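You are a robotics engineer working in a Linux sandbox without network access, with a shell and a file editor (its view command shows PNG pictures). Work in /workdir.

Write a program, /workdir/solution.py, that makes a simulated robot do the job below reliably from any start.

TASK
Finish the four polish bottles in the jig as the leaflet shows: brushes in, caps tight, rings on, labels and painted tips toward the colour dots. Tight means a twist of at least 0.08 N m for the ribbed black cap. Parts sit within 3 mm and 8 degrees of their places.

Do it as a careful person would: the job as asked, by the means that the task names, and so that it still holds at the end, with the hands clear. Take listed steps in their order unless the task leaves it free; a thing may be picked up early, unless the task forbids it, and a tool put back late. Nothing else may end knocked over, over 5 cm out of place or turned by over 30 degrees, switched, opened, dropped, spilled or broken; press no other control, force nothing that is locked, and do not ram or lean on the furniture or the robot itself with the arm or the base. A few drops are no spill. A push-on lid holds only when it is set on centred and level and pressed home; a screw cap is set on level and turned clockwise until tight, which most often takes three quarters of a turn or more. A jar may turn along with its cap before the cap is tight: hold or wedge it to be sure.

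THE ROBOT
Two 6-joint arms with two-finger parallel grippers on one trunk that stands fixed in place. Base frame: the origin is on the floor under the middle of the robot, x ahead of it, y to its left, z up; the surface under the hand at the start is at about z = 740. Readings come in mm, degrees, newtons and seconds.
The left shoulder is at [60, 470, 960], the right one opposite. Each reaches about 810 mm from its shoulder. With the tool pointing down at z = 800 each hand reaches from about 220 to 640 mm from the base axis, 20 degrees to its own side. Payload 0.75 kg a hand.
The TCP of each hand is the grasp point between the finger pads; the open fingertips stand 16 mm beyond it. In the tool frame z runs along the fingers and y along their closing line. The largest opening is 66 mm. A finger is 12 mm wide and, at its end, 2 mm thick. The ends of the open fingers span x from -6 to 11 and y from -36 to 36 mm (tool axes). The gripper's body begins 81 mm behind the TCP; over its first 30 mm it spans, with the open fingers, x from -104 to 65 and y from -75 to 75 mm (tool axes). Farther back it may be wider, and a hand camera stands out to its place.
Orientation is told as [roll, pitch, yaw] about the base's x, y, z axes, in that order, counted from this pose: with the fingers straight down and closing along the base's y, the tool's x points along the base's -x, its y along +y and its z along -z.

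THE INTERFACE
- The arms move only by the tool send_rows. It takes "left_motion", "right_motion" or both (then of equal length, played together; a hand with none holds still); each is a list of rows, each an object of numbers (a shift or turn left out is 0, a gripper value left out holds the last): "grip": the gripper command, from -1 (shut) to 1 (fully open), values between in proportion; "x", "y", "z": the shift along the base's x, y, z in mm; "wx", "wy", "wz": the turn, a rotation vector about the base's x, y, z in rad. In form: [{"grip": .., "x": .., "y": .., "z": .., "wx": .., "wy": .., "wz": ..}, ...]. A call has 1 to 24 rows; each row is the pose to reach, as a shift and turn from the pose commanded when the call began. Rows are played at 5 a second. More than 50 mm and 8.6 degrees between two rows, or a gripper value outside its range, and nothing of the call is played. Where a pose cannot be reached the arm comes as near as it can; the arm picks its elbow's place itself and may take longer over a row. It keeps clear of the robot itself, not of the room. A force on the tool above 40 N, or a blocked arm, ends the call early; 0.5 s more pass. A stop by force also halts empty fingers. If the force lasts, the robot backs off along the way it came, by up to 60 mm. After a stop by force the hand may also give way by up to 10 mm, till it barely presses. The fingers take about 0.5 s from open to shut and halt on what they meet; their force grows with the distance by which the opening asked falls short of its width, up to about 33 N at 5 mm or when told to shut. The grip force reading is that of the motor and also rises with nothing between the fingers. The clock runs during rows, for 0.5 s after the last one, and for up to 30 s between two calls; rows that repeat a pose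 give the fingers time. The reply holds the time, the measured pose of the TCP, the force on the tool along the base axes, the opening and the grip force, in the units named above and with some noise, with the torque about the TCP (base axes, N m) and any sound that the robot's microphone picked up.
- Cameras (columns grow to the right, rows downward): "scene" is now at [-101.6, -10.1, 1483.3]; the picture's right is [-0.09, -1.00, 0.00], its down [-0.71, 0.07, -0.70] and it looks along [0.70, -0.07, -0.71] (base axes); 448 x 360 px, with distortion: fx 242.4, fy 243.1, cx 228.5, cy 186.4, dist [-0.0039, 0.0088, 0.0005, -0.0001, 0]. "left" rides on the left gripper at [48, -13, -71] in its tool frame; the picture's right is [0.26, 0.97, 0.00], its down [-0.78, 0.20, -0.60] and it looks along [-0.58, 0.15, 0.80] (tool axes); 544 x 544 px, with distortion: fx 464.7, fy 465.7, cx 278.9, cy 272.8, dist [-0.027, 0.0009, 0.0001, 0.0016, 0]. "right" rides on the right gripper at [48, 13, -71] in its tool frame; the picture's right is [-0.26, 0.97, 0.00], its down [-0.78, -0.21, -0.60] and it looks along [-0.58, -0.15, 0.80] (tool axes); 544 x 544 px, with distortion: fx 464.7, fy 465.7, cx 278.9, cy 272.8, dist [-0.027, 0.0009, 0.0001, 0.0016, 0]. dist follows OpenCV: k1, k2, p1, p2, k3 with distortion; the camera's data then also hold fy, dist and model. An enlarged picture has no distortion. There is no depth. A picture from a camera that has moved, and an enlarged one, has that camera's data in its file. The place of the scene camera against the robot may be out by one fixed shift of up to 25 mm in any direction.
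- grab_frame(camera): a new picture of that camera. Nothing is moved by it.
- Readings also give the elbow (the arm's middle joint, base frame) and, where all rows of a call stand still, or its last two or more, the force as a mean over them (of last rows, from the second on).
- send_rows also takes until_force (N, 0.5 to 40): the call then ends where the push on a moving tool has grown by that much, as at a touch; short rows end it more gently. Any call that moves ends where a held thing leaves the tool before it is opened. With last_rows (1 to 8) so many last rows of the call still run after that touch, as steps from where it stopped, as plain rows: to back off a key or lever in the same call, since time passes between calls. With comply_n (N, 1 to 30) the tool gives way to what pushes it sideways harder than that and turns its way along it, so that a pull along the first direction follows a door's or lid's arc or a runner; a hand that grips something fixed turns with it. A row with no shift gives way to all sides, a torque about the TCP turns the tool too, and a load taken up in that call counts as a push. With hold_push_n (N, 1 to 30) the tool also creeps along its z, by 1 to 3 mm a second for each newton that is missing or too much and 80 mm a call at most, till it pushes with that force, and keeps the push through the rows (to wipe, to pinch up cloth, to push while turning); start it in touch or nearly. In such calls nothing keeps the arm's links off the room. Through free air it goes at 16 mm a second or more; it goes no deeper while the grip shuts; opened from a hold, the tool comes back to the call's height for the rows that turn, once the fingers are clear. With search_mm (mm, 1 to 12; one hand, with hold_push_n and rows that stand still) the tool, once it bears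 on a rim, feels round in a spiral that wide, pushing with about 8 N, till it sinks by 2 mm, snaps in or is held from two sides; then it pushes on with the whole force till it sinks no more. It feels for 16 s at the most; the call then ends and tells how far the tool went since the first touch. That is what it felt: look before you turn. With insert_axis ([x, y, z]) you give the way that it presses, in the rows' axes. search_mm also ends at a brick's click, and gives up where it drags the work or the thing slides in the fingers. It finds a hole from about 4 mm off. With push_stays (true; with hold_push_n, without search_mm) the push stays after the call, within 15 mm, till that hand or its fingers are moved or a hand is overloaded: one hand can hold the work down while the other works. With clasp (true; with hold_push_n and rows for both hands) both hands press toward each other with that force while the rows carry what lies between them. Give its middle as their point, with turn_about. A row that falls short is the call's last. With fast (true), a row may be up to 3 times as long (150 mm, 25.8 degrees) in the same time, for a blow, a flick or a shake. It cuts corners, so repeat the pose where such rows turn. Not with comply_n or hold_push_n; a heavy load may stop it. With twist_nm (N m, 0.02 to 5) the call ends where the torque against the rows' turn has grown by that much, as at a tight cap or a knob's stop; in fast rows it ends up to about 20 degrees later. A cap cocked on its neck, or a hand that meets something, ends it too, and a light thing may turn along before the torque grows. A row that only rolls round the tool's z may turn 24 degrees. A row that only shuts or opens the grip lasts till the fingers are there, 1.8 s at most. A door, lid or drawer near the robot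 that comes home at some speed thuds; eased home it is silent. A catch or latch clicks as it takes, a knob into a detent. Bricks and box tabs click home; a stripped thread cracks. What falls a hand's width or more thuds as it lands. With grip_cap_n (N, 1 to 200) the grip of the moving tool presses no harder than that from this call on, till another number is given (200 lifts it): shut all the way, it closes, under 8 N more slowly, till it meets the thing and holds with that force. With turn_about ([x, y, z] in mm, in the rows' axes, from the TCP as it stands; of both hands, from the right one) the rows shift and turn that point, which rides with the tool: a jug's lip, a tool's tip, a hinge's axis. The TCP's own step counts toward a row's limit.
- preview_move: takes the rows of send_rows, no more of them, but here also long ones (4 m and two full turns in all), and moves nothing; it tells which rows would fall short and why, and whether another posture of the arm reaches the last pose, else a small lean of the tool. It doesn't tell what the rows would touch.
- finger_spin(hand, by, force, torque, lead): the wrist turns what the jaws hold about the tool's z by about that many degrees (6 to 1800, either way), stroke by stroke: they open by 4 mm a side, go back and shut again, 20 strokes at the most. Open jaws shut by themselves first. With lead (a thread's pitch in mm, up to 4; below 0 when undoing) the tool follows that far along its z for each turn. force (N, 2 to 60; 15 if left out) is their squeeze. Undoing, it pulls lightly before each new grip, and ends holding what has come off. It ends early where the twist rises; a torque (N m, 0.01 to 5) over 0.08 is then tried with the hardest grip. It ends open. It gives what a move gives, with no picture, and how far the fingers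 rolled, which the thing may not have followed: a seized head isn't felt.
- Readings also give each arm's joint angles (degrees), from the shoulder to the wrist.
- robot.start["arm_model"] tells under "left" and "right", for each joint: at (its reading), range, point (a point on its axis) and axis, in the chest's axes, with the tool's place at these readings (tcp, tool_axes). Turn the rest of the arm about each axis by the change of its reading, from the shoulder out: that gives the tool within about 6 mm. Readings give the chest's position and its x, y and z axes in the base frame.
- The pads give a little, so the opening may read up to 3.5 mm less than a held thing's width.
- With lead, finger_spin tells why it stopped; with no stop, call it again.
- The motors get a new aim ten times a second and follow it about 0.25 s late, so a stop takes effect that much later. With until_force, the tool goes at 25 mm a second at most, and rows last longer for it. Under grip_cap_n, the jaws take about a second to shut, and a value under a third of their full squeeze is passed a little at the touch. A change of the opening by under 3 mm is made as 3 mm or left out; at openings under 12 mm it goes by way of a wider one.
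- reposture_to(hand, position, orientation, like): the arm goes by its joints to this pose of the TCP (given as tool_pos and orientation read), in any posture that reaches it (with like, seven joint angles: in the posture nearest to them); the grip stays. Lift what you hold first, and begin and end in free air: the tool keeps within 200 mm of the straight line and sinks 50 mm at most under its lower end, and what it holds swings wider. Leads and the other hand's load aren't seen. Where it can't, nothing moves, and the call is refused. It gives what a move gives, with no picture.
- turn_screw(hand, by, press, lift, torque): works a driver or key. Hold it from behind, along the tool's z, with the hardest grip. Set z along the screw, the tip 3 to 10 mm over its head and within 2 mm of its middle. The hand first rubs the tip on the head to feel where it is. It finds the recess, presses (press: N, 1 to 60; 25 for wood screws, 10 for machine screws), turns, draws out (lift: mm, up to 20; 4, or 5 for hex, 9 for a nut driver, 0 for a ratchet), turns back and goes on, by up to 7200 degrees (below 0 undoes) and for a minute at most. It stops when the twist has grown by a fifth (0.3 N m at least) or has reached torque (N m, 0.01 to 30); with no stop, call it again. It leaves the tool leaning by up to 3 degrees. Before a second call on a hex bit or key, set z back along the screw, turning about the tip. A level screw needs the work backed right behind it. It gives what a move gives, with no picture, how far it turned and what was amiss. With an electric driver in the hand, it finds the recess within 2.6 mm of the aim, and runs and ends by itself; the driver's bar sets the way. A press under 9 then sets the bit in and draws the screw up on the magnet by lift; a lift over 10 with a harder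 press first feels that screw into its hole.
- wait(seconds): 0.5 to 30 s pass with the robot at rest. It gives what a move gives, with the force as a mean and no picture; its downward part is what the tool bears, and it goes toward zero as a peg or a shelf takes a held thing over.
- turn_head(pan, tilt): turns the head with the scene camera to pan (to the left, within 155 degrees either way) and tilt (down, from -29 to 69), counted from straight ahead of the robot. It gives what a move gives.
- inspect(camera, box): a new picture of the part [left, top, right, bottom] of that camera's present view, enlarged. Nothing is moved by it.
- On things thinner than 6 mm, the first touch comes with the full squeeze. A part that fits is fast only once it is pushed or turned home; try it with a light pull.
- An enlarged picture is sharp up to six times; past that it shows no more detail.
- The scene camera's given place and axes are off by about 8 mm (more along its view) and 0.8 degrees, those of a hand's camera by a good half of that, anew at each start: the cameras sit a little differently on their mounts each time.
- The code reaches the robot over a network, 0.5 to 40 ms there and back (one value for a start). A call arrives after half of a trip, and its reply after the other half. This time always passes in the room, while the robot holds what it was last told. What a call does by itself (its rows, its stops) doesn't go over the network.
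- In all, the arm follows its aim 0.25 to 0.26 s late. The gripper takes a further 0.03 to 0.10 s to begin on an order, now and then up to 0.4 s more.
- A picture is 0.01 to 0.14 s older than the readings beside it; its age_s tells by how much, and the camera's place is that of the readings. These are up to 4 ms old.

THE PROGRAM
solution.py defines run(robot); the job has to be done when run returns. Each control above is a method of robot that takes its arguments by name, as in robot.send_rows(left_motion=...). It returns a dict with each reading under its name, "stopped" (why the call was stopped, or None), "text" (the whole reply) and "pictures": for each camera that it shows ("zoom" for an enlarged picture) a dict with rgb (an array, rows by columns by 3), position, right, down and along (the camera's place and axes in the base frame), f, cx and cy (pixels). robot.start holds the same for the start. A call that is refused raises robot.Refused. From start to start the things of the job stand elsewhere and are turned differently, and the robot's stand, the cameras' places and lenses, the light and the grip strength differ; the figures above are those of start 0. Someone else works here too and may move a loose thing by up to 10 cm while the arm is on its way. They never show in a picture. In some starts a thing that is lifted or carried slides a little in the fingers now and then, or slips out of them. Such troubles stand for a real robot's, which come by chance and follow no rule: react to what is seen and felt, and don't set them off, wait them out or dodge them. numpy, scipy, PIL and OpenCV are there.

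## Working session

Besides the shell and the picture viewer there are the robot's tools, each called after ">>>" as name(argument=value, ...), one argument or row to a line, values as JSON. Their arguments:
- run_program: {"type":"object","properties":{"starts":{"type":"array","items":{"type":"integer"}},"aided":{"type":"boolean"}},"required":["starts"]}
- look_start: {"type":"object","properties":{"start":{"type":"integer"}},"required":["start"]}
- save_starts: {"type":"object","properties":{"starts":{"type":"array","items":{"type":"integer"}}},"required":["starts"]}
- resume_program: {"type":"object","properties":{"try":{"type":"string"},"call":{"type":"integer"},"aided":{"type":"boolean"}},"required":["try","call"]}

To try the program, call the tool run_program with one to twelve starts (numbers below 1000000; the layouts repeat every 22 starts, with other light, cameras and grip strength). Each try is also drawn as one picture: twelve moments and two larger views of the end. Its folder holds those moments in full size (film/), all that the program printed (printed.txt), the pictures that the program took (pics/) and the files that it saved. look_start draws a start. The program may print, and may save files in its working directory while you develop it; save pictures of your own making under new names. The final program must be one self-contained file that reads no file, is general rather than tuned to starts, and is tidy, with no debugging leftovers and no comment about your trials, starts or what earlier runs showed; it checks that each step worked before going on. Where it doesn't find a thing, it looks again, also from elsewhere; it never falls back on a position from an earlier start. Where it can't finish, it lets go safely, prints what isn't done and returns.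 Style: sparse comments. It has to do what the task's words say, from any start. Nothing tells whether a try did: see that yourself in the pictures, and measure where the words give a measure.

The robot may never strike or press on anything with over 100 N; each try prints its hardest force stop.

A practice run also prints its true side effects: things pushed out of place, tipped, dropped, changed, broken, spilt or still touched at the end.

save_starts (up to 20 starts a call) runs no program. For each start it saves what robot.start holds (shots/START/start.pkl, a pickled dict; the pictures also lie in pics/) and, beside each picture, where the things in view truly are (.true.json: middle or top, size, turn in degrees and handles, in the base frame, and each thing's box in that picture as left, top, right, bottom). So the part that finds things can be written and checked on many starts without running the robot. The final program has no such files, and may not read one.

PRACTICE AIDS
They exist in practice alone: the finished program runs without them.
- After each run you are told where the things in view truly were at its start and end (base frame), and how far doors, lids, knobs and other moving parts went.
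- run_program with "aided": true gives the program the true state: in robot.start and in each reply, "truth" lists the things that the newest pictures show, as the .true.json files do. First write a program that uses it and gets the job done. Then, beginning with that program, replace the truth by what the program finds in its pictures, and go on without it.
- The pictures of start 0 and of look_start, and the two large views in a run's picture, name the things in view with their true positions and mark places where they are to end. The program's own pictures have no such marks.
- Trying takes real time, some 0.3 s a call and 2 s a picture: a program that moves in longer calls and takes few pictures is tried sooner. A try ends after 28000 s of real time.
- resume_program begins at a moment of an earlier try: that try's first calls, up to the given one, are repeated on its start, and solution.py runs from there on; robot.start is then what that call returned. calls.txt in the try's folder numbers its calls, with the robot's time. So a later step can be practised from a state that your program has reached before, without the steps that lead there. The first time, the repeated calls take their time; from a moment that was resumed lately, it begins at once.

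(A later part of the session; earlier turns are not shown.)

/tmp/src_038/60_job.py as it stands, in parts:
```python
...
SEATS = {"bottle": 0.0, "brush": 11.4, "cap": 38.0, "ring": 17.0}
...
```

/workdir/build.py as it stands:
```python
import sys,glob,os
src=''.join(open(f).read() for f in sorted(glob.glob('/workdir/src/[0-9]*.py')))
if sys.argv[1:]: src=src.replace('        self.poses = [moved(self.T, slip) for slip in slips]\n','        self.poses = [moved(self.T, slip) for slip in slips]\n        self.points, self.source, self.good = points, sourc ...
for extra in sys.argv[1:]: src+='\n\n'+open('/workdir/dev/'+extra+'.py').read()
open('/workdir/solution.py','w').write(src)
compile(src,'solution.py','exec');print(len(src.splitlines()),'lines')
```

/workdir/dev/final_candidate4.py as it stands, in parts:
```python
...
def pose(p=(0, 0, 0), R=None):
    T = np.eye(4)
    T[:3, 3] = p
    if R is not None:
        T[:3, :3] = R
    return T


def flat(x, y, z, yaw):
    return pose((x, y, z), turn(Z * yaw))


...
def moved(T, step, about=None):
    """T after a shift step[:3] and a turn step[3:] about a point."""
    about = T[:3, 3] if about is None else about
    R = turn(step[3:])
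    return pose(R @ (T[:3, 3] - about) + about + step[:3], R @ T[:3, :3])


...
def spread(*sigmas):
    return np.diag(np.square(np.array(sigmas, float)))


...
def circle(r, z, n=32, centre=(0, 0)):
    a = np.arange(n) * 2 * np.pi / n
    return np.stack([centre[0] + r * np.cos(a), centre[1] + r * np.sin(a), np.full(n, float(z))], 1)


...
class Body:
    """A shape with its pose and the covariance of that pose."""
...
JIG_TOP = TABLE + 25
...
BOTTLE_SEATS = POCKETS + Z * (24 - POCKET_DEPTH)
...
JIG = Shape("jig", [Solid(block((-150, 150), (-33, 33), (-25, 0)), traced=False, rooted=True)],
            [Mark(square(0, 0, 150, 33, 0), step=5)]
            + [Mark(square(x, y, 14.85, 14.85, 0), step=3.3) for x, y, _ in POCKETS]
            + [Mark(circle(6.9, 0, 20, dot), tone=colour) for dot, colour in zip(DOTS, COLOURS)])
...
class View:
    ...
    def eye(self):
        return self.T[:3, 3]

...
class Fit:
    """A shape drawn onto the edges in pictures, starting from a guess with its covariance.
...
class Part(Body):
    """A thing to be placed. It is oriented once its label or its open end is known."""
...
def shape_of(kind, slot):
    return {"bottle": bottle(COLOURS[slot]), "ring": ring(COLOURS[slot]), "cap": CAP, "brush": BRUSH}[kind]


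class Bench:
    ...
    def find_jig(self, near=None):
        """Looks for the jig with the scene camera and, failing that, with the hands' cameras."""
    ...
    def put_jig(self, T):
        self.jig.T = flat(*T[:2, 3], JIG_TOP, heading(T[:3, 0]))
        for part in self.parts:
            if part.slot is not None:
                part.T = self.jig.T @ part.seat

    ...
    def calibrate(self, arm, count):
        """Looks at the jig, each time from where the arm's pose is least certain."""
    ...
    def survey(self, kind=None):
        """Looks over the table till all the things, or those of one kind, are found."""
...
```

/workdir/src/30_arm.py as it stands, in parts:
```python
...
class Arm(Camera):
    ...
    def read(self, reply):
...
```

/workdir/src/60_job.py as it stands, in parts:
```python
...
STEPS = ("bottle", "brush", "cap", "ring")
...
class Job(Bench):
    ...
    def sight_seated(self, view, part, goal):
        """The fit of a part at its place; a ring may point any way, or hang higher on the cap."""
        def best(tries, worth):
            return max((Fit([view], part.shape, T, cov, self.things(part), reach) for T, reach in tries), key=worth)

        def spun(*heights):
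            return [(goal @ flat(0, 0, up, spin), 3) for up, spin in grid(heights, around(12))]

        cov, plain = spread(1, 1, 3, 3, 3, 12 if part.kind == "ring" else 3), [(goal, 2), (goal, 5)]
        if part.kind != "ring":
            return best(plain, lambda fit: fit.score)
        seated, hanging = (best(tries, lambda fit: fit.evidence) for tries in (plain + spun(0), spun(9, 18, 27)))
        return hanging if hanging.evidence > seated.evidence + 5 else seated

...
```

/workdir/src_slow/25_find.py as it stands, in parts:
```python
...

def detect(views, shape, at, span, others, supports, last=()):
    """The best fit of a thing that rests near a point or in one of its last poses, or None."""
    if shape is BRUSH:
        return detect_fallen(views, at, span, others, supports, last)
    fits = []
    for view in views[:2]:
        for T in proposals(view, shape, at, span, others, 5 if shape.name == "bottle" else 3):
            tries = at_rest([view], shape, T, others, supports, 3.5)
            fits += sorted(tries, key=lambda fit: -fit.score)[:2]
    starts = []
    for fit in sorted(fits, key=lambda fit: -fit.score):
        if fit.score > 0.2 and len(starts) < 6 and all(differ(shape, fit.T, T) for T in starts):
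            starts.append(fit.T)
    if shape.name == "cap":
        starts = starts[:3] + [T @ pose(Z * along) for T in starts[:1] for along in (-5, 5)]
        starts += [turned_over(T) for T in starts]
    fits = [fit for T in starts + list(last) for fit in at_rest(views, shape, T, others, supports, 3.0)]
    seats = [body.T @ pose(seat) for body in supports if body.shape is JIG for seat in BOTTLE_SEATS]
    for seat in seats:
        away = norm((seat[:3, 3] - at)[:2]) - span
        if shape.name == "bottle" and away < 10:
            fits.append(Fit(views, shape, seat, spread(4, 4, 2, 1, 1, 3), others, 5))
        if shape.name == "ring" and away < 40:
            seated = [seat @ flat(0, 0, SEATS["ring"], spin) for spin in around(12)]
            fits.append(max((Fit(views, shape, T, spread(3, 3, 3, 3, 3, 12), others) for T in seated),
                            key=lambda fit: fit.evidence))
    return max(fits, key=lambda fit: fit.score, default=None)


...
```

View /workdir/m1.png

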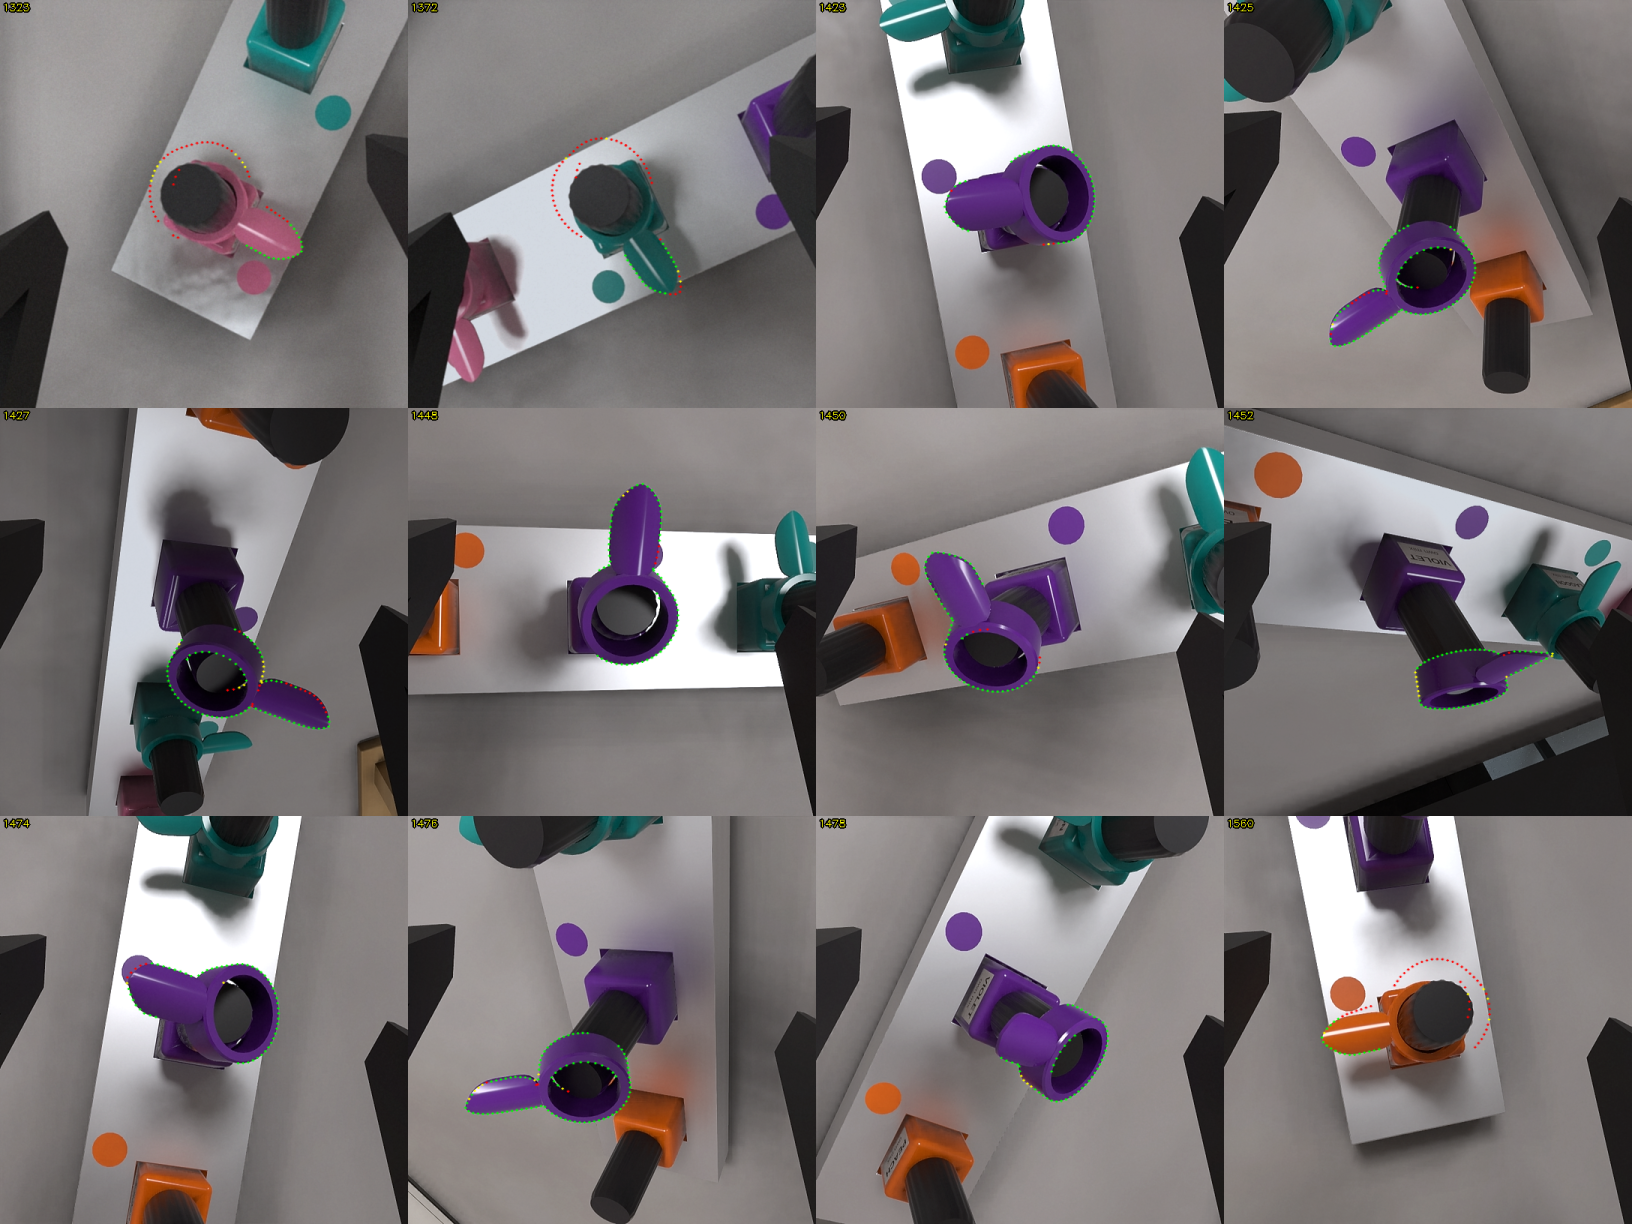

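```bash
cd /workdir && cp -r src src_c4 && python3 - <<'E'
def sub(p,a,b):
    s=open(p).read(); assert s.count(a)==1,(p,a); open(p,'w').write(s.replace(a,b))
sub('src/25_find.py','''def detect(views, shape, at, span, others, supports, last=()):
''','''def perches(seat):
    """Poses in which a ring is cocked on the top of the cap, high above its seat."""
    return [seat @ moved(pose(Z * 33), np.r_[0, 0, 0, axis], Z * 30)
            for lean in (10, 22, 34) for axis in circle(lean, 0, 3 + lean // 2)]


def detect(views, shape, at, span, others, supports, last=()):
''')
sub('src/25_find.py','''            fits.append(max((Fit(views, shape, T, spread(3, 3, 3, 3, 3, 12), others) for T in seated),
                            key=lambda fit: fit.evidence))
''','''            fits.append(max((Fit(views, shape, T, spread(3, 3, 3, 3, 3, 12), others)
                             for T in seated + perches(seated[0])), key=lambda fit: fit.evidence))
''')
sub('src/60_job.py','''        seated, hanging = (best(tries, lambda fit: fit.evidence) for tries in (plain + spun(0), spun(9, 18, 27)))
''','''        higher = spun(9, 18, 27) + [(T, 4) for T in perches(goal)]
        seated, hanging = (best(tries, lambda fit: fit.evidence) for tries in (plain + spun(0), higher))
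''')
E
cat > dev/perchrun.py <<'E'
def restore(robot):
    start = dict(robot.start)
    start['pictures'] = {c: robot.grab_frame(camera=c)['pictures'][c] for c in ('scene', 'left', 'right')}
    robot.start = start
    B = _Job(robot)
    B.jig = Body(JIG, flat(358, -33, JIG_TOP, 64))
    for kind, slot in [(k, s) for k in STEPS[:3] for s in range(4)] + [('ring', 0), ('ring', 1), ('ring', 2)]:
        p = Part(shape_of(kind, slot), np.eye(4))
        p.slot, p.done, p.oriented = slot, kind != 'ring', True
        p.seat = pose(BOTTLE_SEATS[slot] + Z * (SEATS[kind] - 8 * (kind == 'cap')))
        B.parts.append(p)
    B.put_jig(B.jig.T)
    B.find_jig((358, -33))
    for arm in B.arms: B.calibrate(arm, 4)
    B.survey()
    B.home = np.array([532, 67, np.radians(42)])
    return B
E
python3 build.py log trace back perchrun
```

```text
2818 lines
```

>>> resume_program(
  try="068_start2237",
  call=1354,
)

```text
start 2237: the program ran to its end; ended at 2730 s after 407 calls; force stops 0; side effects: none; picture: runs/069_start2237/film.png
truly, at the start (base frame, mm): capping jig middle [532.0, 67.0, 752.0], turned 42.0 degrees; square pink bottle middle [649.0, 202.0, 754.0], turned -71.0 degrees; bottle brush middle [477.0, -209.0, 778.0], turned -90.0 degrees; pink swatch ring middle [542.0, 348.0, 753.0], turned -90.0 degrees; square teal bottle middle [493.0, 257.0, 772.0], turned -142.0 degrees; bottle brush middle [543.0, -209.0, 778.0], turned -90.0 degrees; teal swatch ring middle [668.0, 397.0, 748.0], turned 177.0 degrees; square purple bottle middle [703.0, 288.0, 772.0], turned -120.0 degrees; bottle brush middle [609.0, -209.0, 778.0], turned -90.0 degrees; purple swatch ring middle [477.0, 343.0, 753.0], turned 26.0 degrees; square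 orange bottle middle [563.0, 263.0, 772.0], turned 79.0 degrees; bottle brush middle [675.0, -209.0, 778.0], turned -90.0 degrees; orange swatch ring middle [625.0, 326.0, 753.0], turned -17.0 degrees; ribbed black cap middle [434.0, -180.0, 756.0], turned 140.0 degrees; ribbed black cap middle [550.0, -302.0, 758.0], turned 94.0 degrees; ribbed black cap middle [501.0, -279.0, 758.0], turned 46.0 degrees
truly, at the end (base frame, mm): capping jig middle [526.0, 59.0, 752.0], turned 48.0 degrees; square pink bottle middle [452.0, -19.0, 773.0], turned 48.0 degrees; pink swatch ring middle [460.0, -27.0, 790.0], turned 45.0 degrees; square teal bottle middle [500.0, 34.0, 773.0], turned 48.0 degrees; teal swatch ring middle [508.0, 26.0, 790.0], turned 48.0 degrees; square purple bottle middle [549.0, 87.0, 773.0], turned 48.0 degrees; purple swatch ring middle [556.0, 79.0, 790.0], turned 46.0 degrees; square orange bottle middle [597.0, 140.0, 773.0], turned 48.0 degrees; orange swatch ring middle [604.0, 132.0, 790.0], turned 45.0 degrees; ribbed black cap middle [452.0, -19.0, 803.0], turned 47.0 degrees; ribbed black cap middle [597.0, 140.0, 803.0], turned -177.0 degrees; ribbed black cap middle [500.0, 34.0, 803.0], turned -32.0 degrees; ribbed black cap middle [549.0, 87.0, 803.0], turned -57.0 degrees; black powder jar middle [446.0, -490.0, 761.0], turned -90.0 degrees; purple powder jar middle [446.0, -555.0, 761.0], turned -90.0 degrees; yellow powder jar middle [511.0, -490.0, 761.0], turned -90.0 degrees
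All four bottles are finished.
```

```bash
cd /workdir && grep -v -E "shove|line miss|hover" runs/069_start2237/log.txt | cut -c1-190 | head -70; python3 build.py && cp solution.py dev/final_candidate5.py && awk 'length>120{print FILENAME": "FNR": "length}' solution.py; diff dev/final_candidate4.py solution.py; grep -n -E "open\(|pickle|truth|/workdir" solution.py
```

```text
[6 2104s v2] find_jig (344.2,-27.6,765.0) yaw 63 tilt 0.0 remote 13 []
[10 2114s v3] sight_fingers left True [-4.14 -0.92  4.85 -0.01 -0.14 -0.07]
[26 2154s v8] sight_fingers right True [ 1.03 -0.14  1.12  0.17  0.02 -0.24]
[42 2184s v17] find_boards (589.1,311.9,748.0) yaw 180 tilt 0.0 | (576.7,-248.7,748.0) yaw -1 tilt 0.0 racked 0
[43 2184s v18] survey missing []
[43 2184s v18] == <lambda> [] real 1001
[43 2184s v18] == bring_jig [] real 1001
[45 2190s v19] sight_seated 0.91 n29 [ 0.4  0.  -0.1 -0.  -0.2 -2.2] 0.6 slant 11 true []
[45 2190s v19] confirm OK pin-ring 0 [] jig []
[45 2190s v19] == advance ['ring', 0] real 1005
[47 2194s v20] sight_seated 0.92 n28 [ 0.4 -0.3 -1.6  0.2  1.  10.4] 0.6 slant 10 true []
[47 2194s v20] TROUBLE advance ['ring', 1] the ring does not sit right
[47 2194s v20] == advance ['ring', 1] real 1009
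[50 2199s v22] find_jig (350.8,-25.5,765.0) yaw 63 tilt 0.0 remote 7 []
[50 2199s v22] == recover [] real 1011
[50 2199s v22] plan tea-ring right final True cost 0.5 w 28.0 open 44 tilt 0/0 to (331.5,-56.0,790.0) yaw 63 tilt 0.0
[56 2210s v23] settle 2 [ 0.1  1.3  1.5  0.4 -0.5  0.1]
[58 2213s v23] grasp tea-ring (333.4,-56.7,789.0) yaw 73 tilt 0.0 opening 27.0 held [ 0.45  0.   -0.57]
[63 2219s v23] twirl 
[66 2223s v24] sight_seated 0.83 n37 [ 1.2 -0.5  0.3  0.5 -0.8 -0.5] 0.3 slant 9 true []
[66 2223s v24] confirm OK tea-ring 1 [] jig []
[66 2223s v24] == advance ['ring', 1] real 1026
[69 2232s v25] sight_seated 0.85 n60 [ -2.2   1.7  32.4 -11.  -22.8  -0.7] 0.2 slant 10 true []
[71 2238s v26] sight_seated 0.86 n104 [ -3.    1.   32.1 -13.3 -23.5  -0.8] 0.2 slant 43 true []
[73 2245s v27] sight_seated 0.78 n86 [ -2.6   1.6  32.3 -15.2 -25.5   0.9] 0.3 slant 31 true []
[73 2245s v27] TROUBLE advance ['ring', 2] the ring does not sit right
[73 2245s v27] == advance ['ring', 2] real 1039
[76 2251s v29] find_jig (350.7,-25.5,765.0) yaw 63 tilt 0.0 remote 7 []
[76 2251s v29] == recover [] real 1042
[76 2251s v29] plan pur-ring left final True cost 1.5 w 28.0 open 44 tilt 27/0 to (364.7,7.8,790.0) yaw 63 tilt 0.0
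[84 2265s v30] grasp pur-ring (362.4,10.0,822.0) yaw 62 tilt 27.1 opening 27.0 held [0.35 0.   0.3 ]
[87 2270s v31] sight_load 0.86 n100 [-0.1 -0.1 -0.6  0.1  0.1  0.1] 
[96 2283s v31] lower short 36.6 miss [ -1.5   0.6 -36.6   0.3   0.1   0.1] F [-7.3, 9.6, 7.4]
[101 2289s v31] rock True
[111 2298s v31] lower short 0.3 miss [-1.2 -0.2 -0.3  0.1  0.2 -0.2] F [-6.2, 8.1, 6.7]
[117 2307s v32] sight_seated 0.88 n30 [ 0.3  0.1 -0.4  0.4 -0.2  0.9] 0.6 slant 10 true []
[117 2307s v32] confirm OK pur-ring 2 [] jig []
[117 2307s v32] == advance ['ring', 2] real 1081
[121 2318s v34] locate ora-ring (633.3,329.4,753.6) yaw -17 tilt 0.2 views 2 oriented True []
[121 2318s v34] plan ora-ring left final True cost 1.4 w 28.0 open 44 tilt 9/9 to (397.8,72.4,790.0) yaw 63 tilt 0.0
[131 2344s v35] grasp ora-ring (633.6,330.5,754.7) yaw -17 tilt 0.1 opening 26.9 held [ 1.04  0.   -0.99]
[134 2350s v36] sight_load 0.81 n105 [-0.5 -0.1 -0.   0.1  0.1  0.7] 
[142 2362s v36] lower short 28.7 miss [ -1.4   0.9 -28.7   0.4   0.4  -0. ] F [2.8, -3.1, 9.7]
[143 2363s v36] rock True
[151 2370s v36] lower short 0.1 miss [-1.5  0.9 -0.1  0.3  0.4  0. ] F [-5.7, 6.8, 8.3]
[157 2380s v37] sight_seated 0.90 n34 [-0.1 -0.1  0.   0.6 -0.1 -1.4] 0.1 slant 10 true []
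[157 2380s v37] confirm OK ora-ring 3 [] jig []
[157 2380s v37] == advance ['ring', 3] real 1121
[159 2386s v38] BEFORE None [] []
[161 2386s v40] find_jig (350.7,-25.5,765.0) yaw 63 tilt 0.0 remote 7 []
[164 2386s v43] find_boards (582.4,303.7,748.0) yaw 180 tilt 0.0 | (576.7,-248.7,748.0) yaw -1 tilt 0.0 racked 0
[164 2386s v43] PUSH left 7 shift [  0.25 -58.88 -29.52] cost 0.0 tilt 24 from (350.7,-25.5,765.0) yaw 63 tilt 0.0 astray 413 home [532.  67.  42.]
[169 2404s v44] settle 1 [-1.6  1.  -0.1  0.2 -0.   0.2]
[212 2440s v44]   expect (401.6,-50.2,765.0) yaw 34 tilt 0.0
[212 2440s v44] == push [] real 1180
[216 2447s v46] find_jig (399.2,-62.1,765.0) yaw 38 tilt 0.0 remote 74 []
[218 2451s v47] sight_seated 0.91 n30 [ 0.5  0.8 -0.1 -0.  -0.4 -2.8] 0.5 slant 7 true []
[218 2451s v47] confirm OK pin-ring 0 [] jig []
[218 2451s v47] == g [] real 1187
[220 2456s v48] sight_seated 0.88 n28 [-0.5  0.4 -2.1  0.9 -0.5  0.6] 0.8 slant 11 true []
[220 2456s v48] confirm OK tea-ring 1 [] jig []
[220 2456s v48] == g [] real 1191
[222 2460s v49] sight_seated 0.93 n30 [-0.8  0.3 -1.3  0.5 -0.2  1.4] 0.1 slant 10 true []
[222 2460s v49] confirm OK pur-ring 2 [] jig []
[222 2460s v49] == g [] real 1195
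[226 2472s v50] sight_seated 0.88 n33 [-0.3  0.5  0.8 -1.1  0.  -1.6] 0.7 slant 10 true []
[226 2472s v50] confirm OK ora-ring 3 [] jig []
[226 2472s v50] == g [] real 1202
[226 2472s v50] PUSH right 10 shift [74.88 -7.45 18.63] cost 0.1 tilt 12 from (399.1,-62.6,765.0) yaw 38 tilt 0.0 astray 372 home [532.  67.  42.]
[303 2548s v51]   expect (463.6,-22.7,765.0) yaw 56 tilt 0.0
2617 lines
799a800,805
> def perches(seat):
>     """Poses in which a ring is cocked on the top of the cap, high above its seat."""
>     return [seat @ moved(pose(Z * 33), np.r_[0, 0, 0, axis], Z * 30)
>             for lean in (10, 22, 34) for axis in circle(lean, 0, 3 + lean // 2)]
> 
> 
824,825c830,831
<             fits.append(max((Fit(views, shape, T, spread(3, 3, 3, 3, 3, 12), others) for T in seated),
<                             key=lambda fit: fit.evidence))
---
>             fits.append(max((Fit(views, shape, T, spread(3, 3, 3, 3, 3, 12), others)
>                              for T in seated + perches(seated[0])), key=lambda fit: fit.evidence))
2361c2367,2368
<         seated, hanging = (best(tries, lambda fit: fit.evidence) for tries in (plain + spun(0), spun(9, 18, 27)))
---
>         higher = spun(9, 18, 27) + [(T, 4) for T in perches(goal)]
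>         seated, hanging = (best(tries, lambda fit: fit.evidence) for tries in (plain + spun(0), higher))
```

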